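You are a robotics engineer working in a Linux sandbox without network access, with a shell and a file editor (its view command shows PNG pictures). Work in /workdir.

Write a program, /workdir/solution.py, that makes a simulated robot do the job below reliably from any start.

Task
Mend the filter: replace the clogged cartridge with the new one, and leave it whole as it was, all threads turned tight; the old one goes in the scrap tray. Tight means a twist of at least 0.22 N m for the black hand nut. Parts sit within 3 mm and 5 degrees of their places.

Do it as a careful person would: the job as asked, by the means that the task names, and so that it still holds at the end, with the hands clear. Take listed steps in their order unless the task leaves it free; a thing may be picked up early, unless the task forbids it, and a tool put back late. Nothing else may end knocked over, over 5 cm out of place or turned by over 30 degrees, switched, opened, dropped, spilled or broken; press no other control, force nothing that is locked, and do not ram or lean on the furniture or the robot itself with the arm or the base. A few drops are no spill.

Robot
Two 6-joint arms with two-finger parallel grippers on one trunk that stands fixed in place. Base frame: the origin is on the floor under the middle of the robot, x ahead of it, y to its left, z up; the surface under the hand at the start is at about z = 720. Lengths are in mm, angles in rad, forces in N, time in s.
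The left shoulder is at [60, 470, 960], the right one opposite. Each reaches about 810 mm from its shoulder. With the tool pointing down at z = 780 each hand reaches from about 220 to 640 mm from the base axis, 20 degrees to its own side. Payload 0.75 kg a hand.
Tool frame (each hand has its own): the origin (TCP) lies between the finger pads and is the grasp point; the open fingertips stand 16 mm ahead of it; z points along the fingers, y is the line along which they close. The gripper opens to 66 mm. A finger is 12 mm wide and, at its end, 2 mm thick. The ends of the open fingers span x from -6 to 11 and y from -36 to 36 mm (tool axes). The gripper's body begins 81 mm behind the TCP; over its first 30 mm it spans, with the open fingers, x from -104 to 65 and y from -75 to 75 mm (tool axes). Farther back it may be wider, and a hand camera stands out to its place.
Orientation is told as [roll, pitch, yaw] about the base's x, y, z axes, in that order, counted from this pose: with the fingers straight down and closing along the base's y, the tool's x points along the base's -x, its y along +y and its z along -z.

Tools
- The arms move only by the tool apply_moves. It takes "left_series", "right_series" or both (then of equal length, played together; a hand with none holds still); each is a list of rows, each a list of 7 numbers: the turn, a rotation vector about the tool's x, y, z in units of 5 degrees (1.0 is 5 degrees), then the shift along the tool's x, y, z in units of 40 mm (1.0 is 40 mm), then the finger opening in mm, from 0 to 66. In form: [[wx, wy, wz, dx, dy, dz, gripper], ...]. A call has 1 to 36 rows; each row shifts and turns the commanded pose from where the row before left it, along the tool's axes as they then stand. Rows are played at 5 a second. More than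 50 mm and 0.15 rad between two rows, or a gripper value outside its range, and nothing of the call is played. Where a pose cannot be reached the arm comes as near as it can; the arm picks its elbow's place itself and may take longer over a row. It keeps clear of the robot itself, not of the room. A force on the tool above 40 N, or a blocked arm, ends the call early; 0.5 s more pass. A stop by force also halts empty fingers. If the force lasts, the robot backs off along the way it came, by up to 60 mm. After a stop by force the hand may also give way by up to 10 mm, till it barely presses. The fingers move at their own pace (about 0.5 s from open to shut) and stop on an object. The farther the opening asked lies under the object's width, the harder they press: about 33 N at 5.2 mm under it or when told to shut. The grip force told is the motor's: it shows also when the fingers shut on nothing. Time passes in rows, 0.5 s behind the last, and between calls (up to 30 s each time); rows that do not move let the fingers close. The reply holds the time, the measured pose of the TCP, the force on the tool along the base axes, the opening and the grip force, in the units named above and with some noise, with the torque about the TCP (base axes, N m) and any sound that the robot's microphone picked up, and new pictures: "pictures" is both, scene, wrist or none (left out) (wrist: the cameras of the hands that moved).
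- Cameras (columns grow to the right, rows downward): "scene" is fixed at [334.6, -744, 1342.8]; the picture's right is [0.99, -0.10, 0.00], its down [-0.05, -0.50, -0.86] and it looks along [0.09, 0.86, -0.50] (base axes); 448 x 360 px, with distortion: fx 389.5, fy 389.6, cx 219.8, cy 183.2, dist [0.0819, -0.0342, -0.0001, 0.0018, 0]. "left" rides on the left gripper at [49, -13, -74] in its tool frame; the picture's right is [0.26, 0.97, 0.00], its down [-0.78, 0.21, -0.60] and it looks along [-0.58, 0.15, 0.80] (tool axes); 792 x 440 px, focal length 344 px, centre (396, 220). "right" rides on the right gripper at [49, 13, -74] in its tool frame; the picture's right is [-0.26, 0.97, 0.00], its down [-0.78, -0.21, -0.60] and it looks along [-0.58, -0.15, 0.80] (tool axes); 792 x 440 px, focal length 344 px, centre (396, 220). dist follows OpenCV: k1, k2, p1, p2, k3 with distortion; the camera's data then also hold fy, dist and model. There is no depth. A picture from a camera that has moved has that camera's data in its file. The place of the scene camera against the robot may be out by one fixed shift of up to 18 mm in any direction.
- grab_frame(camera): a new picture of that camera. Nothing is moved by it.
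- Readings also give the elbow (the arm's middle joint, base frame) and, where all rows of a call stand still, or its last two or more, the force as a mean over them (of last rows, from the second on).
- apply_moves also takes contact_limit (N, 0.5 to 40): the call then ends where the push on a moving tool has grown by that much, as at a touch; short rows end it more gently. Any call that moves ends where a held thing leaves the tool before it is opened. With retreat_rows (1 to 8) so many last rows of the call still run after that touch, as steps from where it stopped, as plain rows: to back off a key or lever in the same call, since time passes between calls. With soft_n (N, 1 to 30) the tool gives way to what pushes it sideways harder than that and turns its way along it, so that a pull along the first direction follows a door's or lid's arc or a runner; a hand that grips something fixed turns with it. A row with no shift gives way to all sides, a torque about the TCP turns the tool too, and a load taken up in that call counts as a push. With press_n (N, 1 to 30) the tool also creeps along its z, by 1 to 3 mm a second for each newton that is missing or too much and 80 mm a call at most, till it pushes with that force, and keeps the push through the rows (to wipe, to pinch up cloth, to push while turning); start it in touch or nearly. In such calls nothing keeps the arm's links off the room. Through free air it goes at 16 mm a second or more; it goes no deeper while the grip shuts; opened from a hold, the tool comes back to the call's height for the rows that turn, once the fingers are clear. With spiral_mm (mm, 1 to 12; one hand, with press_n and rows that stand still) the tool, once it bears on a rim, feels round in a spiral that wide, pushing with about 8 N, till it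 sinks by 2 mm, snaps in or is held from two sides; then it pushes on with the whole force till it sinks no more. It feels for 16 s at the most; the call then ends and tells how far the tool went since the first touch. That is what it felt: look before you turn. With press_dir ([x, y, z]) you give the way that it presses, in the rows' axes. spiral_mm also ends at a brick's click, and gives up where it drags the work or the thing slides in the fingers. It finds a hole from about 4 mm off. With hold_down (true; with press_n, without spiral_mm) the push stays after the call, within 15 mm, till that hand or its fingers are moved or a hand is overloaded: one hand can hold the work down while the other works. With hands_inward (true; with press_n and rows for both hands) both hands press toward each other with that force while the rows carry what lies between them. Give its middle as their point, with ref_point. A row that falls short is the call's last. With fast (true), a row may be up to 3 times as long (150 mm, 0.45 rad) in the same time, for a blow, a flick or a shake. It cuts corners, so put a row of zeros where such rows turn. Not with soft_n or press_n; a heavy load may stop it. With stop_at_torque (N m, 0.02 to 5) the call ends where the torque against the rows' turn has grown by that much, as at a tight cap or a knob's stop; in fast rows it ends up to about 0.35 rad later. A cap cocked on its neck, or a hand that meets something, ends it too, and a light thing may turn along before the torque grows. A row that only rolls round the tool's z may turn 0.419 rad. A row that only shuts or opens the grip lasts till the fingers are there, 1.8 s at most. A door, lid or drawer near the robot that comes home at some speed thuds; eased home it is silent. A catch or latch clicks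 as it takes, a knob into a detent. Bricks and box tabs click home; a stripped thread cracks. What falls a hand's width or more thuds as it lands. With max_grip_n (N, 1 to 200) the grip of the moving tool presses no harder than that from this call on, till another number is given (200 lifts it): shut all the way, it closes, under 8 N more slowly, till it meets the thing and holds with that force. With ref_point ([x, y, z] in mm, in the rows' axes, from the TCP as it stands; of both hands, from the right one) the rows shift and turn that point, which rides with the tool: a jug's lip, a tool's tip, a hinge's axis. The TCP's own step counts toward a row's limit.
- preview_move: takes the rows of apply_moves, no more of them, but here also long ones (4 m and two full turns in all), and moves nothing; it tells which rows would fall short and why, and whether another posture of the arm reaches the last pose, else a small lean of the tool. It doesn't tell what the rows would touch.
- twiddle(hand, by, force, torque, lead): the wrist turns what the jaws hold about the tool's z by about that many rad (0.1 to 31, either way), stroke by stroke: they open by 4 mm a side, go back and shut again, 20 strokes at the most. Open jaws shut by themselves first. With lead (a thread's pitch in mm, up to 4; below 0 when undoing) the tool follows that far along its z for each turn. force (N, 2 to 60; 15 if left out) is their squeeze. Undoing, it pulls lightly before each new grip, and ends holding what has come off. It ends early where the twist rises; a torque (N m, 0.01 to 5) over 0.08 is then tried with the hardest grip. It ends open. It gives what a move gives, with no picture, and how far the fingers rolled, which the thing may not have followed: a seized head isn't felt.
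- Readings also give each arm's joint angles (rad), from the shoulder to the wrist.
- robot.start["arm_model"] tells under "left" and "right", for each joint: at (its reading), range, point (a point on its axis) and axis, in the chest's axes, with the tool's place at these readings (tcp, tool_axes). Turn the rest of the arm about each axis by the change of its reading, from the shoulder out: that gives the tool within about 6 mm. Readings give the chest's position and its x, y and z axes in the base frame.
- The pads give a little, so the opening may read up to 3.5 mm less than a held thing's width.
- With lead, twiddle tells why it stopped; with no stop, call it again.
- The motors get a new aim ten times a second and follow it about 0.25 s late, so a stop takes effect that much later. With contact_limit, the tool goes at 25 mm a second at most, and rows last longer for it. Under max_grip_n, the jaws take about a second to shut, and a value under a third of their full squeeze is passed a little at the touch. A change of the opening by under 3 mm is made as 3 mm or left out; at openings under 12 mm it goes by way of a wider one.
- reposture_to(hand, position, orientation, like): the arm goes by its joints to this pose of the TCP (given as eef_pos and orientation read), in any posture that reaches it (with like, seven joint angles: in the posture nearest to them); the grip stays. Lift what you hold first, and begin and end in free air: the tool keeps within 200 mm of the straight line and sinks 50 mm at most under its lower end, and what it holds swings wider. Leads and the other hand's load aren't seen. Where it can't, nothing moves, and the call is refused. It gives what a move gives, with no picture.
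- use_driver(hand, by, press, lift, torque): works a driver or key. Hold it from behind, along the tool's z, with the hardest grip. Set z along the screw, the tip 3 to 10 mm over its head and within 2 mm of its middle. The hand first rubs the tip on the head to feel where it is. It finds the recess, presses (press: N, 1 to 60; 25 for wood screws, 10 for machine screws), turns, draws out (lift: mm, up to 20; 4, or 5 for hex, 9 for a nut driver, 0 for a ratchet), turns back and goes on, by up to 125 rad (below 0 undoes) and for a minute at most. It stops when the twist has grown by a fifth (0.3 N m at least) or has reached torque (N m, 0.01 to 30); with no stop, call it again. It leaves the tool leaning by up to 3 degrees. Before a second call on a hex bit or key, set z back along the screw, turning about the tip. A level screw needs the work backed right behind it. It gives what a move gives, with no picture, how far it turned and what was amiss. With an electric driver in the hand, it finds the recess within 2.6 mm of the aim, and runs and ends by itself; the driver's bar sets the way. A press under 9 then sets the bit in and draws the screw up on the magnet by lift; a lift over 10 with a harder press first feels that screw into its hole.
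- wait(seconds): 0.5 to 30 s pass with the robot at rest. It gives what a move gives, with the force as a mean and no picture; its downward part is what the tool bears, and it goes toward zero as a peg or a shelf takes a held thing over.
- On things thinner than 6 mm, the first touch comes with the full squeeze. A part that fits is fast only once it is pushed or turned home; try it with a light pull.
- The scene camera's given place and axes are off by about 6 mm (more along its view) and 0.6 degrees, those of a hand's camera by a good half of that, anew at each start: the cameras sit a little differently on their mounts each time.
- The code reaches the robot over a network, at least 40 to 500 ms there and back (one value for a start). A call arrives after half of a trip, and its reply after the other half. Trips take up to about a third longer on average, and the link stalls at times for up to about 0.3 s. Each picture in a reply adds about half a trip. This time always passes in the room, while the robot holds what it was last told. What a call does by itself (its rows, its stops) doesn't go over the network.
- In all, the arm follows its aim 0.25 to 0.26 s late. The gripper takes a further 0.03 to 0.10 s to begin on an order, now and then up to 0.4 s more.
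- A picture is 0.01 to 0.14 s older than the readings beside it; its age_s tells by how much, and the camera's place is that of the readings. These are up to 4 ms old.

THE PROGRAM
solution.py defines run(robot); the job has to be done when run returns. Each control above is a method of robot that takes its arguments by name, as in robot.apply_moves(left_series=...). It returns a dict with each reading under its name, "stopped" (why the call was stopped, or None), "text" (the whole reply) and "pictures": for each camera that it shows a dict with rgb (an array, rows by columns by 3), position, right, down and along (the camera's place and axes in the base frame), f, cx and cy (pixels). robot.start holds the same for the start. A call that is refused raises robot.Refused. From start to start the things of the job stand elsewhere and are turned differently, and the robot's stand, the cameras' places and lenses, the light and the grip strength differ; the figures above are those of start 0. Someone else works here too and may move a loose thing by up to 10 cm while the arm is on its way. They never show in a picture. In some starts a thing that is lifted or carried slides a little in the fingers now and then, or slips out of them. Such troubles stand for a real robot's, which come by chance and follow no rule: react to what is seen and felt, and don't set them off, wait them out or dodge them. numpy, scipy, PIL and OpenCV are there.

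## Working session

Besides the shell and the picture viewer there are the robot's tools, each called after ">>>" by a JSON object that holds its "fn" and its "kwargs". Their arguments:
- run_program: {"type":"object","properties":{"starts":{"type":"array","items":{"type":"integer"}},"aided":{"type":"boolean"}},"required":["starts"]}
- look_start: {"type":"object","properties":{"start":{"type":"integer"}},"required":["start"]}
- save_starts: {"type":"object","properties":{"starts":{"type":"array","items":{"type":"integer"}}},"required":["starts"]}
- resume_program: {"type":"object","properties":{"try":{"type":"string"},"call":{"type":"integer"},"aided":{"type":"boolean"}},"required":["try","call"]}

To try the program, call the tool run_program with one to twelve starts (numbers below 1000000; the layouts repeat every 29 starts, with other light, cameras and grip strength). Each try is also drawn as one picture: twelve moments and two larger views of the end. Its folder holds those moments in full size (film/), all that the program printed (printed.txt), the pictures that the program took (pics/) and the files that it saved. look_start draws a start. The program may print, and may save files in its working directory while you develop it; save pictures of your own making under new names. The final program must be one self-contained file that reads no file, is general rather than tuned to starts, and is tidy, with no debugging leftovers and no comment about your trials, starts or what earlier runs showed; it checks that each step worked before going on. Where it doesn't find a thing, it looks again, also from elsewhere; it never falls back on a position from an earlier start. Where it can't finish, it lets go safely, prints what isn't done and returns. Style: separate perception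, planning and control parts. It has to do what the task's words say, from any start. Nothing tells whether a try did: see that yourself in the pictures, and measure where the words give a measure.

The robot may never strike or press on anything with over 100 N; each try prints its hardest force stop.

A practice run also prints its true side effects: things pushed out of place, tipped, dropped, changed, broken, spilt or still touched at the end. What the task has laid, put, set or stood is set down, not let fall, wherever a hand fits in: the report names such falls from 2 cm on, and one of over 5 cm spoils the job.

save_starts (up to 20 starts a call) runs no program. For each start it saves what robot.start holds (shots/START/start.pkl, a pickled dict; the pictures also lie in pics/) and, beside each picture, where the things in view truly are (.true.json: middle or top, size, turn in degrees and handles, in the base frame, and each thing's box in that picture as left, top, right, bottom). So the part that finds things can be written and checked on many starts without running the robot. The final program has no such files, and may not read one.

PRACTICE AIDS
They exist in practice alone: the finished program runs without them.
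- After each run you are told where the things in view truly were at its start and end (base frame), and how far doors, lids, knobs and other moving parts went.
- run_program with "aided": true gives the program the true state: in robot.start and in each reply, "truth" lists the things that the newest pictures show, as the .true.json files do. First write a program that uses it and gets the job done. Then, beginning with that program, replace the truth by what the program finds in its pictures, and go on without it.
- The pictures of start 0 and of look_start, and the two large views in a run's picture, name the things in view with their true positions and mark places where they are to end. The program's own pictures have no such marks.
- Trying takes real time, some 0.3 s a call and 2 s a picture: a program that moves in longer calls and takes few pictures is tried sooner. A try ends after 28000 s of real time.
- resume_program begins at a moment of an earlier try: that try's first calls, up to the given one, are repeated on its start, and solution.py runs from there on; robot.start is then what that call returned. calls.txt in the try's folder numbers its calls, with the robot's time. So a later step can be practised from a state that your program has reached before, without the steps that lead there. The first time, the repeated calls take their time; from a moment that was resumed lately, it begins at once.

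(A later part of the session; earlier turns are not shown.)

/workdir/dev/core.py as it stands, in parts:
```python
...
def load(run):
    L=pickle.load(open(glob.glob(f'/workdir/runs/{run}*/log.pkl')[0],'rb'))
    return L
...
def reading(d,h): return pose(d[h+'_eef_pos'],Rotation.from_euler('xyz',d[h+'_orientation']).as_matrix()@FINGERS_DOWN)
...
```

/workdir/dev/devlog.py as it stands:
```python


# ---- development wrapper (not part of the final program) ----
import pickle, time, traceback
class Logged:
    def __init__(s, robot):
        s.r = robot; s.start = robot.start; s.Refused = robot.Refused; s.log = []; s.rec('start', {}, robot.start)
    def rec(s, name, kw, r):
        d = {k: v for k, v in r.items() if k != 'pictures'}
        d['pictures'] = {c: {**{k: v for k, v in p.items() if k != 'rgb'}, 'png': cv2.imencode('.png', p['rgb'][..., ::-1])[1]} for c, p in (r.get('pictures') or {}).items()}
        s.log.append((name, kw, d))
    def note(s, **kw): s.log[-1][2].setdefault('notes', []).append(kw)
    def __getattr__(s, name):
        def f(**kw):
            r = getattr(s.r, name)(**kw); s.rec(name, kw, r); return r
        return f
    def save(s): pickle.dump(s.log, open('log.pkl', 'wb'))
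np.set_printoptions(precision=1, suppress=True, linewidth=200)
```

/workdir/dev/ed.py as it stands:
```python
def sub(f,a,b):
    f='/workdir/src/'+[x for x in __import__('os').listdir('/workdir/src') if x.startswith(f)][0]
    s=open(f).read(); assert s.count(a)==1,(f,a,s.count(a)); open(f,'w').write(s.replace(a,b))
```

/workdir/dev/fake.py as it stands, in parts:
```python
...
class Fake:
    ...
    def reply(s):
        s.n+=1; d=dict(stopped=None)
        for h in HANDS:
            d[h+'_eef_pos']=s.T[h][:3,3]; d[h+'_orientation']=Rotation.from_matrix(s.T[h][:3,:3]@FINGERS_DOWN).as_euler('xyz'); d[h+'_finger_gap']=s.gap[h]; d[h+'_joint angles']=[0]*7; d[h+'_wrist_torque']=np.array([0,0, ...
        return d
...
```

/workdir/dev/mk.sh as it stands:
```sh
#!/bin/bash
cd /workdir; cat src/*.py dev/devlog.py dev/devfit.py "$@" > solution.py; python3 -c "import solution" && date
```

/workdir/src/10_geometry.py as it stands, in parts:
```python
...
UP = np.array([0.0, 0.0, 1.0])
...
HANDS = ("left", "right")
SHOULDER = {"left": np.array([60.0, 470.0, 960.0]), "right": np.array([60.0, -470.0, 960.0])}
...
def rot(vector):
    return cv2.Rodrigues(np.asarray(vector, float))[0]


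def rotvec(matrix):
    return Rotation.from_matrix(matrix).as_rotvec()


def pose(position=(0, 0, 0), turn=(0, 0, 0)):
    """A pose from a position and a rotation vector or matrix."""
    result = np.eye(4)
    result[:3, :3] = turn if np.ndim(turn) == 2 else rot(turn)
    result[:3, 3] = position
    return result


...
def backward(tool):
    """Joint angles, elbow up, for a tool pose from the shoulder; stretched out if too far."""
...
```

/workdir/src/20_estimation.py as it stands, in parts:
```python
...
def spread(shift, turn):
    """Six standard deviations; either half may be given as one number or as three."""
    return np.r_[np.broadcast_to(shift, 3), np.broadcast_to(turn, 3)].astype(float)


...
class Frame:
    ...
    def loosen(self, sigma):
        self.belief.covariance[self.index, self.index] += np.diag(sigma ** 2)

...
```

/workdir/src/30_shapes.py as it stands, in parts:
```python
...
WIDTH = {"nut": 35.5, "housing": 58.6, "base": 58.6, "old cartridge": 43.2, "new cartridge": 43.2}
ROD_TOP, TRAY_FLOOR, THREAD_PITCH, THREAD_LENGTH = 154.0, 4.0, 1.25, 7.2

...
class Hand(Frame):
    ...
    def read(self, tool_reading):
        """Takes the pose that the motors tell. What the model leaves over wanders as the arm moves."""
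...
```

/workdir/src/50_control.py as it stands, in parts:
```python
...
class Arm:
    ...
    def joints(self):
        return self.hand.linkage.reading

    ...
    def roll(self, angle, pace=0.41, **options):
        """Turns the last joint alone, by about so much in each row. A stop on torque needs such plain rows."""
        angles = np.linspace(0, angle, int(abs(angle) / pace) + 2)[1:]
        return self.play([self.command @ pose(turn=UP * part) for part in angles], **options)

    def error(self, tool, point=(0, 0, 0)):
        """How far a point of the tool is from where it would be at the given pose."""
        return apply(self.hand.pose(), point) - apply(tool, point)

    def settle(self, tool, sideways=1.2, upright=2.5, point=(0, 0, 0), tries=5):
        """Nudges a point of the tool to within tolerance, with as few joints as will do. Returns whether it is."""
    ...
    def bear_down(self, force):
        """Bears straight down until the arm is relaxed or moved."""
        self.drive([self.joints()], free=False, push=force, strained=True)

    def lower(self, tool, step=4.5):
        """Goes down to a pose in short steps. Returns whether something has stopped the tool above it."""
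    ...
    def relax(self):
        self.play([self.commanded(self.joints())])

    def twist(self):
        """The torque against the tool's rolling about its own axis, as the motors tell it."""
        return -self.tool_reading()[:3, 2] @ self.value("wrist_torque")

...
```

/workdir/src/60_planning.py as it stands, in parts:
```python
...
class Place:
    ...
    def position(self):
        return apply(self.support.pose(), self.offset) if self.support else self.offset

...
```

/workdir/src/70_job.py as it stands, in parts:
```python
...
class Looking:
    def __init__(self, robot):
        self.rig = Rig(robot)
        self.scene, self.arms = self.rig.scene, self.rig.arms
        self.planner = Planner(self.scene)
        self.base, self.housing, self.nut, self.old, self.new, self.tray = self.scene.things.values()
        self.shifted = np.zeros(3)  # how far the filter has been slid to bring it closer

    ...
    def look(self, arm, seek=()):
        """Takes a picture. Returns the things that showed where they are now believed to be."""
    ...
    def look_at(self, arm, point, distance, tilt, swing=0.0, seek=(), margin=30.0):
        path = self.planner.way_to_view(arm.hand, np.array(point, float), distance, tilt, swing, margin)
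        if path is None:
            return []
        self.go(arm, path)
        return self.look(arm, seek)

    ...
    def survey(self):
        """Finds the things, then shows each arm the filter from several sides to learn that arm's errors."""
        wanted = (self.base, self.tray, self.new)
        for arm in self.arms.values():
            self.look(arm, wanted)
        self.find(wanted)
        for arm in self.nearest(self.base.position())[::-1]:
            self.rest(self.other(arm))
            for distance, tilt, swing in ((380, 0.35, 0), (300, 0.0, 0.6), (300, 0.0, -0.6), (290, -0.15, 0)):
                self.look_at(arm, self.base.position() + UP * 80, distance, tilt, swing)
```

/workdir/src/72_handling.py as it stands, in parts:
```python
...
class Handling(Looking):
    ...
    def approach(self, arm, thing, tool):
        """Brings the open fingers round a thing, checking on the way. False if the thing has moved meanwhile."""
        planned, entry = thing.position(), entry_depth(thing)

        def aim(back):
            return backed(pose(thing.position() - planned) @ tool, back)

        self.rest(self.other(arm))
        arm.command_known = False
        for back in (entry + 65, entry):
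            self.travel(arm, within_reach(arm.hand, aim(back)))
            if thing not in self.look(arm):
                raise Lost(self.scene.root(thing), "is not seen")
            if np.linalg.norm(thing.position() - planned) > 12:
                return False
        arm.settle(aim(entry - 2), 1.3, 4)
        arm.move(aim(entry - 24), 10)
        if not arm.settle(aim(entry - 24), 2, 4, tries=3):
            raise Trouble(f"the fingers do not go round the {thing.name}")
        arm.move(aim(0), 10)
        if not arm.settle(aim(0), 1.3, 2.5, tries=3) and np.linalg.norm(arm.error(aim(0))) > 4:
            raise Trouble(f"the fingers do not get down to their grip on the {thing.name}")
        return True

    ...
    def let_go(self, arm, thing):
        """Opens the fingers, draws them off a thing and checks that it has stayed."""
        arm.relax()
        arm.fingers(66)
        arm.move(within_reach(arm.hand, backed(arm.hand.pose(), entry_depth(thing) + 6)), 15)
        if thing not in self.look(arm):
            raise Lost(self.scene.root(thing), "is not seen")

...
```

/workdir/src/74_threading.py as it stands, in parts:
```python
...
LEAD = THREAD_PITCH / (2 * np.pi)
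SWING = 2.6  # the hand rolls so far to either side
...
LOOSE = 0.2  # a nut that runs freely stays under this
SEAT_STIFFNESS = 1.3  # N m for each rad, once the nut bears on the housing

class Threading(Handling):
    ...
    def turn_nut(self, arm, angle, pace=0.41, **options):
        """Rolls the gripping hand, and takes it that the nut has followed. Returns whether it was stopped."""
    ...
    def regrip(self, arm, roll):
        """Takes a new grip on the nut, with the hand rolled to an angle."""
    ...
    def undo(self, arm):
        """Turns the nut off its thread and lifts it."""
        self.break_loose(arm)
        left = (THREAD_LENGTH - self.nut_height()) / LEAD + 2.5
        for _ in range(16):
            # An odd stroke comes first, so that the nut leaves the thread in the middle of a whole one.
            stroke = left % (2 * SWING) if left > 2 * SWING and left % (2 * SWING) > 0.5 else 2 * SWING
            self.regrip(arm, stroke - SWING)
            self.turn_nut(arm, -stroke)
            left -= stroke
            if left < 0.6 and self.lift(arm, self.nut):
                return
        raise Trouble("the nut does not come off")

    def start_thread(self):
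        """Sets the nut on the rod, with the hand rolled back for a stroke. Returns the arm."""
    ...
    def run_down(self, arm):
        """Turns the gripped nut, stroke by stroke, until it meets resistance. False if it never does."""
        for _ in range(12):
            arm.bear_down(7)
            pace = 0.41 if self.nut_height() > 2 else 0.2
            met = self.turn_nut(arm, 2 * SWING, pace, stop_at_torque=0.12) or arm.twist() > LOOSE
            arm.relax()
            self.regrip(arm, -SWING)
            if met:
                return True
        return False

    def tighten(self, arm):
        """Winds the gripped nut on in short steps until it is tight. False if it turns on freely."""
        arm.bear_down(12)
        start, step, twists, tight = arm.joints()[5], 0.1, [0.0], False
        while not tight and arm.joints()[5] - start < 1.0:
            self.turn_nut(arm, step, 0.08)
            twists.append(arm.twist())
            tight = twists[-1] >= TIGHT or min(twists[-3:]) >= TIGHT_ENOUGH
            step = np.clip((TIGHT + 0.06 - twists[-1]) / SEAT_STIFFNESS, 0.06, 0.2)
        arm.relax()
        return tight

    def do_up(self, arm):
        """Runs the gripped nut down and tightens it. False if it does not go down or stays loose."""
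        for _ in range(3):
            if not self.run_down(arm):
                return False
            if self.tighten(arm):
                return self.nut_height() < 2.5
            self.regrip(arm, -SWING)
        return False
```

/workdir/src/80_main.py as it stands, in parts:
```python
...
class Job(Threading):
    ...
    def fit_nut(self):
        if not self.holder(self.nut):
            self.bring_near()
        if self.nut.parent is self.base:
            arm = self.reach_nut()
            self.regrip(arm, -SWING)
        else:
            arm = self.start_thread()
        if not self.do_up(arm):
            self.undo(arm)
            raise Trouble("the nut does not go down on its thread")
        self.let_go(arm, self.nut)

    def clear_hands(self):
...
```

View /workdir/runs/027_start145/film.png

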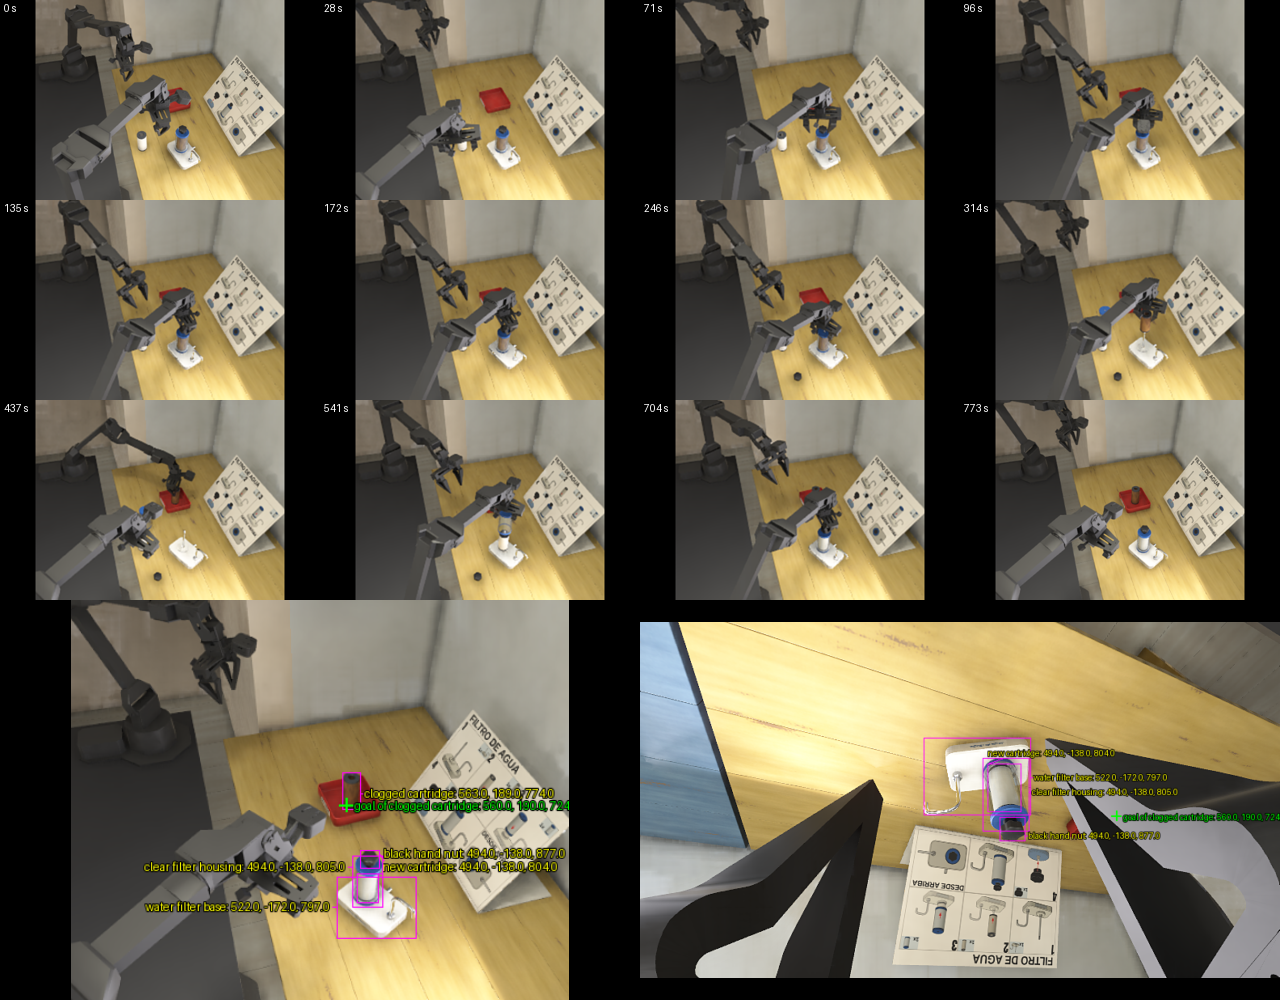

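```bash
cd /workdir && python3 dev/tr.py 027_start145 44 112 | cut -c1-110; grep -E "^#[0-9]+ t[0-9]+ >|<" runs/027_start145/trace.txt | sed -n '22,70p' | cut -c1-60 | paste -sd' ' | cut -c1-2500
```

```text
44 look r est [485.2 -133.1] y-76 nh -0.0
45 r n6 roll 0.00 g66 pos [486 -138.6 897.6] F [-11 -8 -2.] Tz -0.01 q5 0.03 gap 66.0 
46 r n5 roll -0.00 g66 pos [485.5 -138.9 888.4] F [-12 -9 -2.] Tz 0.01 q5 0.03 gap 66.0 
47 l n16 roll 0.32 g66 pos [330.3 20.5 937.8] F [-2 5 -2.] Tz -0.04 q5 0.17 gap 66.0 
48 look l est [485.3 -133.2] y-76 nh -0.0
49 r n2 roll 0.00 g52 pos [486 -138.9 888.8] F [-0 -0 0.] Tz 0.02 q5 0.03 gap 52.0 
50 r n7 roll 2.60 g52 pos [486 -138.9 888.8] F [-4 -5 -1.] Tz 0.00 q5 2.63 gap 52.0 
51 look r est [485.6 -133.1] y-76 nh 0.1
52 r n2 roll 0.00 g0 pos [486.2 -138.8 888.8] F [-0 -0 1.] Tz 0.02 q5 2.63 gap 35.6 
53 r n5 roll -0.00 g0 pos [486.4 -138.9 888.8] F [-13 -10 9.] Tz -0.04 q5 2.63 gap 35.6 
54 r n6 roll -0.45 g0 pos [486.3 -138.8 888.8] F [-0 -1 14.] Tz -0.05 q5 2.19 gap 35.6 
55 r n1 roll 0.01 g0 pos [486.2 -138.7 889 ] F [-13 -11 -6.] Tz -0.03 q5 2.19 gap 35.6 
56 r n2 roll 0.00 g52 pos [486.4 -138.8 889 ] F [-4 -4 -1.] Tz 0.01 q5 2.19 gap 51.5 
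57 r n8 roll -3.24 g52 pos [487 -138.6 889 ] F [5 4 0.] Tz -0.03 q5 -1.05 gap 51.5 
58 look r est [485.8 -133.1] y-76 nh 0.1
59 r n4 roll 0.01 g52 pos [485.9 -139.6 889.4] F [-10 -7 -2.] Tz 0.00 q5 -1.05 gap 51.5 
60 r n2 roll 0.00 g0 pos [486 -139.6 889.5] F [3 3 2.] Tz 0.02 q5 -1.05 gap 35.6 
61 r n4 roll -1.52 g0 pos [486.1 -139.1 889.7] F [-18 -14 -1.] Tz -0.03 q5 -2.55 gap 35.6 
62 r n2 roll 0.00 g52 pos [486.3 -139.3 889.7] F [-3 -3 -0.] Tz 0.01 q5 -2.55 gap 51.7 
63 r n13 roll 5.18 g52 pos [485.9 -138.1 889.9] F [-5 -4 -2.] Tz -0.02 q5 2.62 gap 51.7 
64 look r est [485.5 -132.9] y-75 nh 0.5
65 r n4 roll -0.00 g52 pos [485.4 -138.8 889.2] F [-5 -4 0.] Tz 0.00 q5 2.62 gap 51.7 
66 r n2 roll 0.00 g0 pos [485.6 -138.5 889.2] F [-12 -11 -0.] Tz -0.03 q5 2.62 gap 35.6 
67 r n13 roll -5.20 g0 pos [488.1 -139.9 890.1] F [8 4 2.] Tz 0.00 q5 -2.57 gap 35.6 
68 r n2 roll 0.00 g52 pos [488.3 -140.1 890.2] F [-4 -3 -1.] Tz -0.01 q5 -2.57 gap 51.5 
69 r n13 roll 5.20 g52 pos [486.2 -138.1 889.8] F [7 5 2.] Tz -0.02 q5 2.61 gap 51.5 
70 look r est [486.8 -134.3] y-73 nh 1.6
71 r n4 roll -0.00 g52 pos [486.3 -138.4 890.1] F [2 2 0.] Tz -0.01 q5 2.62 gap 51.5 
72 r n4 roll 0.00 g52 pos [487.3 -139 889.8] F [1 1 -1.] Tz 0.00 q5 2.61 gap 51.5 
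73 r n2 roll 0.00 g0 pos [487.5 -139.2 889.8] F [-6 -5 0.] Tz -0.01 q5 2.62 gap 35.4 
74 r n13 roll -5.20 g0 pos [489.4 -140.6 890.7] F [1 0 1.] Tz -0.01 q5 -2.58 gap 35.4 
75 r n2 roll 0.00 g52 pos [488.4 -139.5 890.9] F [-1 -2 -1.] Tz -0.03 q5 -2.58 gap 52.3 
76 r n13 roll 5.21 g52 pos [488.4 -139.7 890.7] F [4 2 1.] Tz 0.00 q5 2.62 gap 52.3 
77 look r est [487.5 -135.3] y-71 nh 2.7
78 r n2 roll 0.00 g0 pos [488.7 -139.9 890.7] F [8 6 4.] Tz 0.00 q5 2.62 gap 35.1 
79 r n13 roll -5.20 g0 pos [490.6 -141.5 891.9] F [-5 -5 -0.] Tz -0.03 q5 -2.56 gap 35.1 
80 r n2 roll 0.00 g52 pos [490.7 -141.6 891.9] F [-3 -2 -0.] Tz -0.02 q5 -2.57 gap 52.0 
81 r n13 roll 5.19 g52 pos [488 -139.7 891.6] F [-14 -10 -2.] Tz 0.01 q5 2.61 gap 52.0 
82 look r est [488.9 -137.2] y-69 nh 3.7
83 r n4 roll 0.00 g52 pos [490.3 -140.9 892.9] F [-10 -7 -1.] Tz 0.02 q5 2.62 gap 52.0 
84 r n4 roll -0.00 g52 pos [491.1 -140.4 893.1] F [-4 -3 1.] Tz 0.05 q5 2.62 gap 52.0 
85 r n4 roll -0.00 g52 pos [491 -141 890.9] F [-13 -10 -4.] Tz 0.01 q5 2.62 gap 52.0 
86 r n2 roll 0.00 g0 pos [490.8 -140.7 891 ] F [3 3 1.] Tz 0.05 q5 2.62 gap 34.8 
87 r n13 roll -5.20 g0 pos [492.9 -142.1 891.9] F [9 6 1.] Tz -0.09 q5 -2.57 gap 34.8 
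88 r n2 roll 0.00 g52 pos [493.2 -142.1 891.9] F [-3 -2 0.] Tz 0.00 q5 -2.57 gap 51.7 
89 r n13 roll 5.20 g52 pos [491.5 -141.2 891.1] F [-3 -3 -0.] Tz -0.01 q5 2.61 gap 51.7 
90 look r est [490.6 -139.1] y-66 nh 4.7
91 r n4 roll -0.00 g52 pos [491.4 -142 891.5] F [-6 -4 -1.] Tz 0.01 q5 2.61 gap 51.7 
92 r n4 roll -0.00 g52 pos [491.6 -141.9 891.6] F [-6 -4 0.] Tz 0.02 q5 2.61 gap 51.7 
93 r n2 roll 0.00 g0 pos [492.6 -142.2 891.5] F [3 2 2.] Tz 0.02 q5 2.61 gap 34.8 
94 r n13 roll -5.20 g0 pos [493.1 -141.3 892.5] F [-1 -0 -0.] Tz -0.04 q5 -2.58 gap 34.8 
95 r n2 roll 0.00 g52 pos [493.3 -141.5 892.5] F [-3 -2 -1.] Tz -0.05 q5 -2.59 gap 51.7 
96 r n13 roll 5.22 g52 pos [493.5 -141.8 893.5] F [-14 -12 -2.] Tz 0.02 q5 2.62 gap 51.7 
97 look r est [491.4 -138.8] y-65 nh 5.8
98 r n2 roll 0.00 g0 pos [493.6 -141.4 893.9] F [-3 -2 2.] Tz 0.00 q5 2.62 gap 35.1 
99 r n13 roll -5.20 g0 pos [494.5 -141.9 894.4] F [9 6 5.] Tz -0.08 q5 -2.57 gap 34.8 
100 r n2 roll 0.00 g52 pos [494.8 -142.1 894.5] F [-8 -5 -2.] Tz 0.04 q5 -2.57 gap 52.0 
101 r n13 roll 5.20 g52 pos [493.6 -141.8 891.3] F [2 1 1.] Tz -0.01 q5 2.62 gap 52.0 
102 look r est [492.1 -139.1] y-64 nh 6.9
103 r n4 roll -0.00 g52 pos [493.9 -141.2 897.8] F [-17 -13 -2.] Tz 0.03 q5 2.62 gap 52.0 
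104 r n4 roll -0.00 g52 pos [494.4 -141 896.5] F [-14 -11 -2.] Tz 0.02 q5 2.62 gap 52.0 
105 r n4 roll -0.00 g52 pos [493.9 -141.1 894.6] F [-9 -7 -1.] Tz 0.00 q5 2.62 gap 52.0 
106 r n2 roll 0.00 g0 pos [494.1 -141.4 894.6] F [-5 -4 0.] Tz -0.03 q5 2.62 gap 35.1 
107 r n13 roll -5.20 g0 pos [495.4 -141.8 895.6] F [-8 -7 1.] Tz 0.02 q5 -2.58 gap 35.1 
108 r n6 roll 0.01 g0 pos [495.8 -141.5 901.1] F [-1 -1 -3.] Tz 0.01 q5 -2.58 gap 35.1 
109 look l est [493.1 -138.4] y-64 nh -121.0
110 r n8 roll 0.00 g0 pos [495.1 -142.1 910.6] F [-1 -0 -4.] Tz 0.04 q5 -2.58 gap 35.1 
111 look l est [493.1 -138.3] y-64 nh -121.0
    < approach True #170 t299 > lift right old cartridge     < lift True #176 t308 > park right old cartridge  #176 t308 > carry right old cartridge  #179 t317 > set_down right old cartridge  #185 t327 > let_go right old cartridge #189 t332 > take old cartridge  #189 t332 > approach left old cartridge  #200 t353 > recover  #205 t359 > take old cartridge  #205 t359 > approach right old cartridge      < approach True #215 t380 > lift right old cartridge     < lift True #217 t382 > park right old cartridge  #217 t382 > carry right old cartridge  #219 t387 > set_down right old cartridge  #226 t398 > let_go right old cartridge #230 t402 > take old cartridge  #230 t402 > approach left old cartridge      < approach True #239 t420 > lift left old cartridge     < lift True #241 t422 > carry left old cartridge  #244 t429 > set_down left old cartridge  #250 t439 > let_go left old cartridge #254 t443 > take new cartridge  #254 t443 > approach right new cartridge      < approach True #265 t463 > lift right new cartridge     < lift True #267 t464 > carry right new cartridge  #271 t474 > mount right new cartridge  #271 t474 > line_up right new cartridge  130.00  #278 t483 > line_up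 right new cartridge  26.00  #293 t504 > height_over right new cartridge      < height_over 0.6890471376754022 #295 t504 > let_go right new cartridge #299 t509 > take housing  #299 t509 > approach right housing      < approach True #309 t528 > lift right housing     < lift True #311 t530 > carry right housing  #315 t539 > mount right housing  #315 t539 > line_up right housing  134.00  #323 t549 > line_up right housing  24.00  #339 t572 > height_over right housing 
```

```bash
cd /workdir && export OMP_NUM_THREADS=1 && cat > /tmp/e.py <<'E'
exec(open('/workdir/dev/ed.py').read())
sub('74','''            self.turn_nut(arm, -stroke)
            left -= stroke
''','''            left -= stroke
            if left > 4:
                arm.bear_down(STEADYING)
            self.turn_nut(arm, -stroke)
            arm.relax()
''')
sub('74','''            arm.bear_down(7)
''','''            arm.bear_down(STEADYING)
''')
sub('74','''SEAT_STIFFNESS =''','''STEADYING = 7.0  # N borne down in a stroke, so that the base does not rock and walk
SEAT_STIFFNESS =''')
sub('74','''arm.joints()[5], 0.1, [0.0]''','''arm.joints()[5], 0.07, [0.0]''')
sub('72','''        if not arm.settle(aim(0), 1.3, 2.5, tries=3) and np.linalg.norm(arm.error(aim(0))) > 4:
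''','''        arm.settle(aim(0), 1.3, 2.5, tries=3)
        if arm.error(aim(0))[2] > 4 or np.hypot(*arm.error(aim(0))[:2]) > 4:
''')
E
python3 /tmp/e.py; python3 dev/snap.py 027_start145 51; cat > dev/exp.py <<'E'
def resumed(J):
    J.undo(J.arms['right'])
E
dev/mk.sh dev/snapdata.py dev/full.py dev/exp.py
```

```text
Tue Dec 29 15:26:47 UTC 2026
```

>>> {"fn": "resume_program", "kwargs": {"try": "027_start145", "call": 50, "aided": true}}

```text
start 145: the program ran to its end; ended at 246 s after 92 calls; force stops 0; side effects: filter nut is still touched; picture: runs/028_start145/film.png
truly, at the start (base frame, mm): water filter base middle [504.0, -175.0, 797.0], turned -76.0 degrees; new cartridge middle [315.0, -67.0, 770.0], turned 46.0 degrees; clear filter housing middle [485.0, -136.0, 805.0], turned -76.0 degrees; black hand nut middle [485.0, -136.0, 877.0], turned -76.0 degrees; clogged cartridge middle [485.0, -136.0, 804.0], turned -76.0 degrees; filter scrap top [560.0, 190.0, 724.0], turned -87.0 degrees
truly, at the end (base frame, mm): water filter base middle [521.0, -177.0, 797.0], turned -62.0 degrees; new cartridge middle [315.0, -67.0, 770.0], turned 46.0 degrees; clear filter housing middle [493.0, -144.0, 805.0], turned -62.0 degrees; black hand nut middle [492.0, -144.0, 898.0], turned -120.0 degrees; clogged cartridge middle [494.0, -143.0, 804.0], turned -62.0 degrees; scrap tray middle [560.0, 190.0, 737.0], turned -87.0 degrees; leaflet middle [829.0, -26.0, 853.0], turned -90.0 degrees
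settles [4 3 1 1 0 1] calls 93 t 245.8

AT []
```

```bash
cd /workdir && python3 dev/tr.py 028_start145 0 92 | grep -vE " n4 roll -?0.0[01] g52" | cut -c1-125
```

```text
0 start
1 r n2 roll 0.00 g52 pos [486 -138.9 888.7] F [-5 -4 -1.] Tz 0.01 q5 2.63 gap 52.0 
2 r n1 roll -0.00 g52 pos [486 -138.8 888.7] F [-2 -4 -0.] Tz -0.03 q5 2.63 gap 52.0 
3 look r rod [484.8 -135.2 720 ] y-76 t0 N [485 -136 877.] y-76 t0 H [485 -136 805.] y-76 t0 est [485.6 -132.9] y-76 nh 0.1
4 r n2 roll 0.00 g0 pos [486.2 -138.9 888.7] F [2 2 2.] Tz -0.02 q5 2.63 gap 35.6 
5 r n5 roll -0.00 g0 pos [486.4 -138.9 888.7] F [-12 -9 9.] Tz 0.01 q5 2.63 gap 35.6 
6 r n6 roll -0.45 g0 pos [486.3 -138.9 888.7] F [9 8 16.] Tz -0.03 q5 2.19 gap 35.6 
7 r n1 roll 0.00 g0 pos [486.2 -138.8 888.7] F [-10 -6 -1.] Tz -0.04 q5 2.19 gap 35.6 
8 r n2 roll 0.00 g52 pos [486.3 -138.9 888.8] F [-3 -2 -1.] Tz -0.01 q5 2.19 gap 51.5 
9 r n9 roll -3.52 g52 pos [486.3 -138.9 889.6] F [-4 -3 0.] Tz -0.05 q5 -1.33 gap 51.5 
10 look r rod [484.8 -135.2 720 ] y-76 t0 N [485 -136 877.] y-51 t0 H [485 -136 805.] y-76 t0 est [485.9 -133 ] y-76 nh 0.2
12 r n2 roll 0.00 g0 pos [486.2 -139.1 888.8] F [-4 -3 1.] Tz -0.01 q5 -1.33 gap 34.8 
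13 r n5 roll -0.00 g0 pos [486.2 -139.1 888.8] F [-12 -8 5.] Tz 0.00 q5 -1.33 gap 34.8 
14 r n4 roll -1.23 g0 pos [486.3 -139.1 888.9] F [-8 -6 6.] Tz -0.02 q5 -2.55 gap 34.8 
15 r n1 roll 0.01 g0 pos [486.2 -139.1 888.9] F [-4 -4 -0.] Tz 0.01 q5 -2.55 gap 34.8 
16 r n2 roll 0.00 g52 pos [486.3 -139.3 889 ] F [-3 -2 -1.] Tz -0.01 q5 -2.55 gap 51.7 
17 r n13 roll 5.18 g52 pos [486.8 -138.4 889.1] F [-4 -4 -2.] Tz 0.01 q5 2.62 gap 51.7 
18 look r rod [484.8 -135.2 720 ] y-76 t0 N [485 -136 877.] y19 t0 H [485 -136 805.] y-76 t0 est [485.8 -132.8] y-76 nh 0.5
19 r n2 roll 0.00 g0 pos [486.8 -138.2 889.2] F [-6 -4 -1.] Tz 0.01 q5 2.63 gap 35.1 
20 r n5 roll 0.00 g0 pos [487 -138.2 889.2] F [-14 -11 5.] Tz 0.00 q5 2.63 gap 35.1 
21 r n13 roll -5.20 g0 pos [490.5 -141 890 ] F [-1 -3 8.] Tz -0.07 q5 -2.55 gap 35.1 
22 r n1 roll 0.02 g0 pos [490.5 -140.9 889.9] F [3 1 1.] Tz 0.02 q5 -2.56 gap 35.1 
23 r n2 roll 0.00 g52 pos [490.5 -141.1 889.9] F [2 1 1.] Tz 0.00 q5 -2.56 gap 52.0 
24 r n13 roll 5.18 g52 pos [490 -140.9 890.5] F [-9 -6 -2.] Tz 0.01 q5 2.62 gap 52.0 
25 look r rod [489.1 -137.6 720 ] y-72 t0 N [489 -138 878.] y-43 t0 H [489 -138 805.] y-72 t0 est [487.8 -137 ] y-71 nh 1.5
26 r n2 roll 0.00 g0 pos [490.2 -140.7 890.2] F [12 9 5.] Tz 0.09 q5 2.62 gap 35.4 
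27 r n5 roll -0.00 g0 pos [490.2 -140.8 890.2] F [-11 -9 5.] Tz -0.04 q5 2.62 gap 35.4 
28 r n13 roll -5.20 g0 pos [490.4 -140.8 890.9] F [1 -0 12.] Tz -0.06 q5 -2.57 gap 35.1 
29 r n1 roll 0.01 g0 pos [490.2 -140.8 891 ] F [-17 -12 -6.] Tz 0.04 q5 -2.57 gap 35.1 
30 r n2 roll 0.00 g52 pos [490.4 -140.9 891 ] F [-3 -2 0.] Tz -0.02 q5 -2.57 gap 52.3 
31 r n13 roll 5.20 g52 pos [490.8 -140.6 891.1] F [1 -0 -1.] Tz -0.04 q5 2.63 gap 52.3 
32 look r rod [489.1 -137.6 720 ] y-72 t0 N [489 -138 879.] y-105 t0 H [489 -138 805.] y-72 t0 est [488.4 -137.3] y-71 nh 2.6
33 r n2 roll 0.00 g0 pos [490.4 -140.3 890.8] F [-7 -6 0.] Tz 0.01 q5 2.63 gap 35.4 
34 r n5 roll 0.00 g0 pos [490.4 -140.3 890.8] F [-13 -10 3.] Tz 0.01 q5 2.63 gap 35.4 
35 r n13 roll -5.20 g0 pos [492.7 -141.8 891.9] F [-4 -5 6.] Tz -0.01 q5 -2.56 gap 35.4 
36 r n1 roll 0.02 g0 pos [492.7 -141.7 891.9] F [-2 -2 -2.] Tz 0.05 q5 -2.56 gap 35.4 
37 r n2 roll 0.00 g52 pos [492.6 -142 892 ] F [-8 -6 -2.] Tz 0.01 q5 -2.56 gap 52.5 
38 r n13 roll 5.18 g52 pos [493.3 -141.3 893.4] F [2 1 0.] Tz -0.05 q5 2.62 gap 52.5 
39 look r rod [491.1 -138.8 720 ] y-69 t0 N [491 -139 880.] y-167 t0 H [491 -139 805.] y-69 t0 est [489.7 -138.7] y-69 nh 3.7
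43 r n2 roll 0.00 g0 pos [492.1 -140.9 892.1] F [-8 -7 1.] Tz 0.03 q5 2.63 gap 35.6 
44 r n5 roll 0.00 g0 pos [492.2 -141.1 892.1] F [-14 -12 6.] Tz 0.01 q5 2.63 gap 35.6 
45 r n13 roll -5.20 g0 pos [494.5 -142.2 893 ] F [-5 -4 9.] Tz -0.02 q5 -2.56 gap 35.6 
46 r n1 roll 0.01 g0 pos [494.4 -142.1 893.1] F [-14 -11 -3.] Tz 0.03 q5 -2.56 gap 35.6 
47 r n2 roll 0.00 g52 pos [494.6 -142.2 893.2] F [-7 -4 -2.] Tz -0.03 q5 -2.56 gap 51.5 
48 r n13 roll 5.19 g52 pos [495.1 -141.9 894 ] F [3 2 1.] Tz 0.02 q5 2.62 gap 51.5 
49 look r rod [492.4 -139.2 720 ] y-68 t0 N [493 -139 881.] y130 t0 H [493 -139 805.] y-68 t0 est [491.2 -140 ] y-67 nh 4.8
52 r n2 roll 0.00 g0 pos [493.7 -141.3 890.3] F [13 10 1.] Tz -0.01 q5 2.63 gap 35.6 
53 r n5 roll -0.00 g0 pos [493.9 -141.3 890.4] F [-11 -8 5.] Tz 0.04 q5 2.63 gap 35.6 
54 r n13 roll -5.20 g0 pos [496.1 -142.8 891 ] F [0 -1 9.] Tz 0.00 q5 -2.56 gap 35.6 
55 r n1 roll 0.02 g0 pos [496.1 -142.6 891.1] F [-13 -9 -0.] Tz 0.04 q5 -2.56 gap 35.6 
56 r n2 roll 0.00 g52 pos [496.2 -142.7 891.2] F [-6 -4 -1.] Tz 0.00 q5 -2.56 gap 51.5 
57 r n13 roll 5.19 g52 pos [496.3 -142 890.6] F [12 8 2.] Tz 0.01 q5 2.63 gap 51.5 
58 look r rod [494.2 -139.1 720 ] y-66 t0 N [494 -140 882.] y67 t0 H [494 -140 805.] y-66 t0 est [492.5 -141.1] y-66 nh 5.8
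60 r n2 roll 0.00 g0 pos [495 -143.1 891.9] F [8 5 1.] Tz 0.00 q5 2.63 gap 35.6 
61 r n5 roll -0.00 g0 pos [495 -143.1 891.9] F [-11 -10 5.] Tz 0.00 q5 2.63 gap 35.6 
62 r n13 roll -5.20 g0 pos [495.9 -142.6 892.8] F [11 7 12.] Tz -0.02 q5 -2.55 gap 35.6 
63 r n1 roll 0.01 g0 pos [495.7 -142.6 892.9] F [-7 -6 -0.] Tz 0.03 q5 -2.56 gap 35.6 
64 r n2 roll 0.00 g52 pos [495.9 -142.7 893 ] F [-7 -6 -2.] Tz 0.00 q5 -2.56 gap 51.7 
65 r n13 roll 5.19 g52 pos [496.4 -141.5 893.9] F [2 2 2.] Tz 0.01 q5 2.62 gap 51.7 
66 look r rod [494.2 -139.1 720 ] y-66 t0 N [494 -140 883.] y5 t0 H [494 -140 805.] y-66 t0 est [492.9 -141 ] y-66 nh 7.0
68 r n2 roll 0.00 g0 pos [495.5 -141.9 893.9] F [-9 -6 -0.] Tz 0.00 q5 2.63 gap 35.6 
69 r n13 roll -5.20 g0 pos [498.4 -144.2 894.8] F [3 0 0.] Tz -0.03 q5 -2.56 gap 35.6 
70 r n1 roll 0.02 g0 pos [498.4 -144.2 894.8] F [1 1 -1.] Tz 0.04 q5 -2.56 gap 35.6 
71 r n6 roll -0.01 g0 pos [497.6 -145.1 901.2] F [-13 -10 -8.] Tz 0.00 q5 -2.56 gap 35.6 
72 look l rod [495.3 -142.5 726 ] y-63 t1 N [496 -142 891.] y-58 t1 H [495 -143 811.] y-62 t1 est [493 -141.] y-66 nh -121.4
73 r n7 roll -0.00 g0 pos [497.4 -144.9 909.1] F [9 7 -4.] Tz -0.03 q5 -2.57 gap 35.6 
74 look l rod [493.7 -143 734 ] y-62 t1 N [496 -142 898.] y-58 t1 H [494 -143 819.] y-62 t1 est [493 -141.] y-66 nh -121.4
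75 r n7 roll 0.00 g0 pos [497.1 -145.3 895.3] F [-4 -2 2.] Tz -0.01 q5 -2.57 gap 35.6 
76 r n2 roll 0.00 g52 pos [497.2 -145.4 895.4] F [-8 -6 -3.] Tz 0.00 q5 -2.57 gap 51.5 
77 r n13 roll 5.19 g52 pos [498.7 -144.2 896.6] F [-0 -0 -0.] Tz -0.03 q5 2.62 gap 51.5 
78 look r rod [492.7 -143 720 ] y-62 t0 N [493 -143 884.] y-58 t0 H [493 -144 805.] y-62 t0 est [491.4 -144.5] y-62 nh 7.5
84 r n2 roll 0.00 g0 pos [494.5 -145 892.8] F [-4 -3 0.] Tz 0.01 q5 2.62 gap 35.6 
85 r n13 roll -5.20 g0 pos [495 -146 893.8] F [11 7 1.] Tz -0.03 q5 -2.57 gap 35.6 
86 r n1 roll 0.01 g0 pos [495.1 -145.9 893.8] F [10 8 1.] Tz 0.01 q5 -2.58 gap 35.6 
87 r n6 roll -0.01 g0 pos [494.9 -146.3 902.3] F [-8 -7 -5.] Tz -0.01 q5 -2.58 gap 35.6 
88 look l rod [492.7 -143 720 ] y-62 t0 N [493 -143 894.] y-120 t0 H [493 -144 805.] y-62 t0 est [491.4 -144.1] y-62 nh -122.
89 r n7 roll -0.00 g0 pos [495.1 -146.2 911.2] F [19 14 1.] Tz -0.02 q5 -2.58 gap 35.6 
90 look l rod [492.7 -143 720 ] y-62 t0 N [493 -143 903.] y-120 t0 H [493 -144 805.] y-62 t0 est [491.4 -143.9] y-62 nh -122.
91 r n4 roll 0.00 g0 pos [495.1 -146.2 906.6] F [-1 -1 -4.] Tz 0.01 q5 -2.58 gap 35.6 
```

```bash
cd /workdir && export OMP_NUM_THREADS=1 && cat > dev/y8.py <<'E'
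exec(open('/workdir/dev/core.py').read())
# total angle undone before each lift; total angle done up
for r in sorted(glob.glob('/workdir/runs/0[12]*/log.pkl')):
    L=pickle.load(open(r,'rb'))
    if len(L)<200 and '028' not in r: continue
    out=[];tot=0;prev={};up=0
    for nm,kw,d in L:
        if nm=='apply_moves':
            h=[k for k in kw if k.endswith('_series')][0][:-7]; R=np.array(kw[h+'_series']); q=d[h+'_joint angles'][6] if 0 else backward(pose(-SHOULDER[h])@reading(d,h))[5]
            g=d[h+'_finger_gap']
            if R[-1,6]==0 and 33<g<38 and h in prev:
                dq=q-prev[h][0]; dz=d[h+'_eef_pos'][2]-prev[h][1]
                if np.abs(R[:,3:6]).sum()<1e-3 and np.abs(R[:,:2]).sum()<1e-3 and d[h+'_eef_pos'][2]<900:
                    if dq<0 and not up: tot+=dq
                    if dq>0.3 or up: up+=dq
                elif dz>4 and prev[h][1]<905 and prev[h][1]>880 and not up: out.append('%.2f(+%.0f)'%(-tot,dz))
        for h in HANDS:
            if h+'_eef_pos' in d: prev[h]=(backward(pose(-SHOULDER[h])@reading(d,h))[5],d[h+'_eef_pos'][2])
    print(r.split('/')[3],*out,'| up %.2f'%up)
E
python3 dev/y8.py; grep -A12 "lift right nut" runs/028_start145/trace.txt | cut -c1-150 | head -30
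```

```text
012_start25 | up 0.00
014_start25 | up 0.00
018_start25 | up 38.35
019_start44 0.00(+13) | up 0.00
019_start54 0.00(+7) 0.00(+12) | up 0.00
019_start55 0.00(+6) 0.00(+11) | up 0.00
021_start51 | up 0.00
023_start73 0.00(+10) 0.00(+9) 39.99(+9) 39.99(+12) | up 38.20
023_start83 38.20(+8) 38.20(+13) | up 38.26
024_start60 38.62(+8) 38.62(+12) | up 38.15
024_start63 0.00(+5) 39.02(+10) | up 38.21
024_start70 38.74(+7) 38.74(+14) | up 38.34
024_start84 | up -32.09
027_start102 39.92(+6) 39.92(+12) | up 38.20
027_start109 39.42(+9) | up 38.26
027_start113 38.41(+7) 38.41(+14) | up 38.22
027_start145 38.26(+6) 38.26(+10) 38.26(+5) | up 37.86
028_start145 38.00(+6) 38.00(+8) 43.19(+8) 43.19(+9) | up 0.00
#70 t212 > lift right nut
#72 l base NO 178 0.33 1.5 | base NO 158 0.49 1.3 | base NO 175 0.36 1.0 | nut 27 0.72 1.4 | new 24 1.00 0.6   [nut [  0.6  -2.5 157.6] lean 0.7]
#74 l base NO 168 0.21 2.4 | base NO 180 0.49 2.0 | base NO 192 0.36 1.5 | base NO 167 0.23 0.5 | base 193 0.37 0.5 | base 192 0.36 0.2 | base 154 0.3
    < lift False
#78 r base 486 0.87 3.2 | new 188 0.79 0.6
   settle failed 5 [ 1.3  0.3 -1.3]
#86 t240 > lift right nut
#88 l base 166 0.77 0.3 | nut 25 0.70 0.3 | new 25 1.00 0.4   [nut [  0.3  -1.  160.3] lean 0.4]
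#90 l base 165 0.77 0.2 | nut 25 0.75 0.2 | new 25 1.00 0.3   [nut [  0.5  -1.1 169.2] lean 0.4]
#92 r base 286 0.85 1.2 | nut 96 0.88 0.8 | new 35 0.84 0.9 | tray 43 0.88 1.8   [nut [ -0.8  -0.2 164.9] lean 0.5]
    < lift True
```

```bash
cd /workdir && export OMP_NUM_THREADS=1 && cat > /tmp/e.py <<'E'
exec(open('/workdir/dev/ed.py').read())
sub('74','''            left -= stroke
            if left > 4:
                arm.bear_down(STEADYING)
            self.turn_nut(arm, -stroke)
            arm.relax()
''','''            self.turn_nut(arm, -stroke)
            left -= stroke
''')
sub('74','''            arm.bear_down(STEADYING)
''','''            arm.bear_down(7)
''')
sub('74','''STEADYING = 7.0  # N borne down in a stroke, so that the base does not rock and walk
''','')
sub('74','''/ LEAD + 2.5''','''/ LEAD + SWING''')
sub('30','''154.0, 4.0, 1.25, 7.2''','''154.0, 4.0, 1.25, 7.6''')
sub('74','''    def do_up(self, arm):''','''    def turn_back(self, arm):
        """Undoing can walk the loose base round; the tight nut, still gripped, turns it back."""
        angle = min(rotvec(self.base.pose()[:3, :3] @ self.first_turn.T)[2], 1.0)
        if angle > 0.25:
            arm.roll(angle, 0.08)
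            self.base.local = self.base.local @ pose(turn=UP * -angle)
            self.base.loosen(spread((3, 3, 0), (0, 0, 0.1)))

    def do_up(self, arm):''')
sub('70','''        self.shifted =''','''        self.first_turn = None  # how the base stood at the beginning
        self.shifted =''')
sub('70','''                self.look_at(arm, self.base.position() + UP * 80, distance, tilt, swing)
''','''                self.look_at(arm, self.base.position() + UP * 80, distance, tilt, swing)
        self.first_turn = self.base.pose()[:3, :3]
''')
sub('80','''        self.let_go(arm, self.nut)
''','''        self.turn_back(arm)
        self.let_go(arm, self.nut)
''')
E
python3 /tmp/e.py; python3 dev/tr.py 027_start145 436 452 | cut -c1-100
```

```text
436 r n5 roll 0.00 g0 pos [495.6 -140.8 889.1] F [-9 -6 8.] Tz -0.01 q5 -2.57 gap 35.6 
437 r n27 roll 5.20 g0 0.12 pos [495.5 -141 888.9] F [-8 -5 1.] Tz -0.22 q5 -1.21 gap 35.6 stopped i
438 r n1 roll 0.00 g0 pos [495.5 -141 888.9] F [-6 -5 -0.] Tz -0.18 q5 -1.21 gap 35.6 
439 r n2 roll 0.00 g52 pos [495.7 -141.1 889 ] F [-7 -4 -2.] Tz 0.03 q5 -1.21 gap 51.7 
440 reposture_to
441 r n4 roll -1.35 g52 pos [495.5 -141.6 889.5] F [-1 -0 -2.] Tz 0.00 q5 -2.56 gap 51.7 
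442 look r est [494.2 -138.3] y-63 nh 0.4
443 r n4 roll 0.01 g52 pos [494.7 -141.8 885 ] F [-8 -6 -5.] Tz 0.00 q5 -2.56 gap 51.7 
444 r n4 roll -0.00 g52 pos [496 -140.9 886.2] F [-5 -3 -4.] Tz 0.02 q5 -2.56 gap 51.7 
445 r n4 roll -0.00 g52 pos [495.2 -140.8 888.5] F [-10 -8 -1.] Tz 0.00 q5 -2.56 gap 51.7 
446 r n2 roll 0.00 g0 pos [495.3 -140.9 888.5] F [4 2 2.] Tz 0.02 q5 -2.56 gap 34.8 
447 r n5 roll 0.00 g0 pos [495.6 -140.9 888.5] F [1 -0 14.] Tz 0.01 q5 -2.56 gap 34.8 
448 r n2 roll 0.10 g0 pos [495.5 -141 888.5] F [10 6 16.] Tz 0.30 q5 -2.50 gap 34.8 
449 r n2 roll 0.13 g0 pos [495.5 -141 888.5] F [9 5 16.] Tz 0.47 q5 -2.38 gap 34.8 
450 r n1 roll -0.05 g0 pos [495.3 -141 888.4] F [6 5 0.] Tz -0.01 q5 -2.38 gap 34.8 
451 r n1 roll 0.00 g0 pos [495.3 -141 888.5] F [3 1 -1.] Tz 0.01 q5 -2.38 gap 34.8 
```

```bash
cd /workdir && export OMP_NUM_THREADS=1 && python3 dev/snap.py 027_start145 442; cat > dev/exp.py <<'E'
def resumed(J):
    a=J.arms['right']; J.regrip(a,-SWING); J.tighten(a); J.first_turn=rot(UP*np.radians(-85)); J.look(J.arms['left'])
    J.turn_back(a); a.relax(); J.look(J.arms['left']); J.regrip(a,-SWING); a.bear_down(28)
    for k in range(10):
        a.roll(0.1,0.08); print('The',round(a.twist(),2),[l for l in J.rig.reply['text'].split('\n') if 'sound' in l.lower()])
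        if k%3==2: J.rig.robot.grab_frame(camera='left')
    J.let_go(a,J.nut)
E
dev/mk.sh dev/snapdata.py dev/full.py dev/exp.py
```

```text
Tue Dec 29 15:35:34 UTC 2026
```

>>> {"fn": "resume_program", "kwargs": {"try": "027_start145", "call": 441, "aided": true}}

```text
start 145: the program ran to its end; ended at 793 s after 38 calls; force stops 0; side effects: none; picture: runs/029_start145/film.png
truly, at the start (base frame, mm): water filter base middle [504.0, -175.0, 797.0], turned -76.0 degrees; new cartridge middle [315.0, -67.0, 770.0], turned 46.0 degrees; clear filter housing middle [485.0, -136.0, 805.0], turned -76.0 degrees; black hand nut middle [485.0, -136.0, 877.0], turned -76.0 degrees; clogged cartridge middle [485.0, -136.0, 804.0], turned -76.0 degrees; filter scrap top [560.0, 190.0, 724.0], turned -87.0 degrees
truly, at the end (base frame, mm): water filter base middle [523.0, -173.0, 797.0], turned -62.0 degrees; new cartridge middle [496.0, -139.0, 804.0], turned 13.0 degrees; clear filter housing middle [496.0, -139.0, 805.0], turned -51.0 degrees; black hand nut middle [495.0, -140.0, 878.0], turned -44.0 degrees; clogged cartridge middle [565.0, 187.0, 774.0], turned -72.0 degrees; leaflet middle [829.0, -26.0, 853.0], turned -90.0 degrees; scrap tray middle [560.0, 190.0, 737.0], turned -87.0 degrees
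settles [2] calls 39 t 792.5
The 0.05 [] | The 0.05 [] | The 0.09 [] | The 0.04 [] | The 0.08 [] | The 0.05 [] | The 0.1 [] | The 0.08 [] | The 0.07 [] | The 0.03 []
AT []
```

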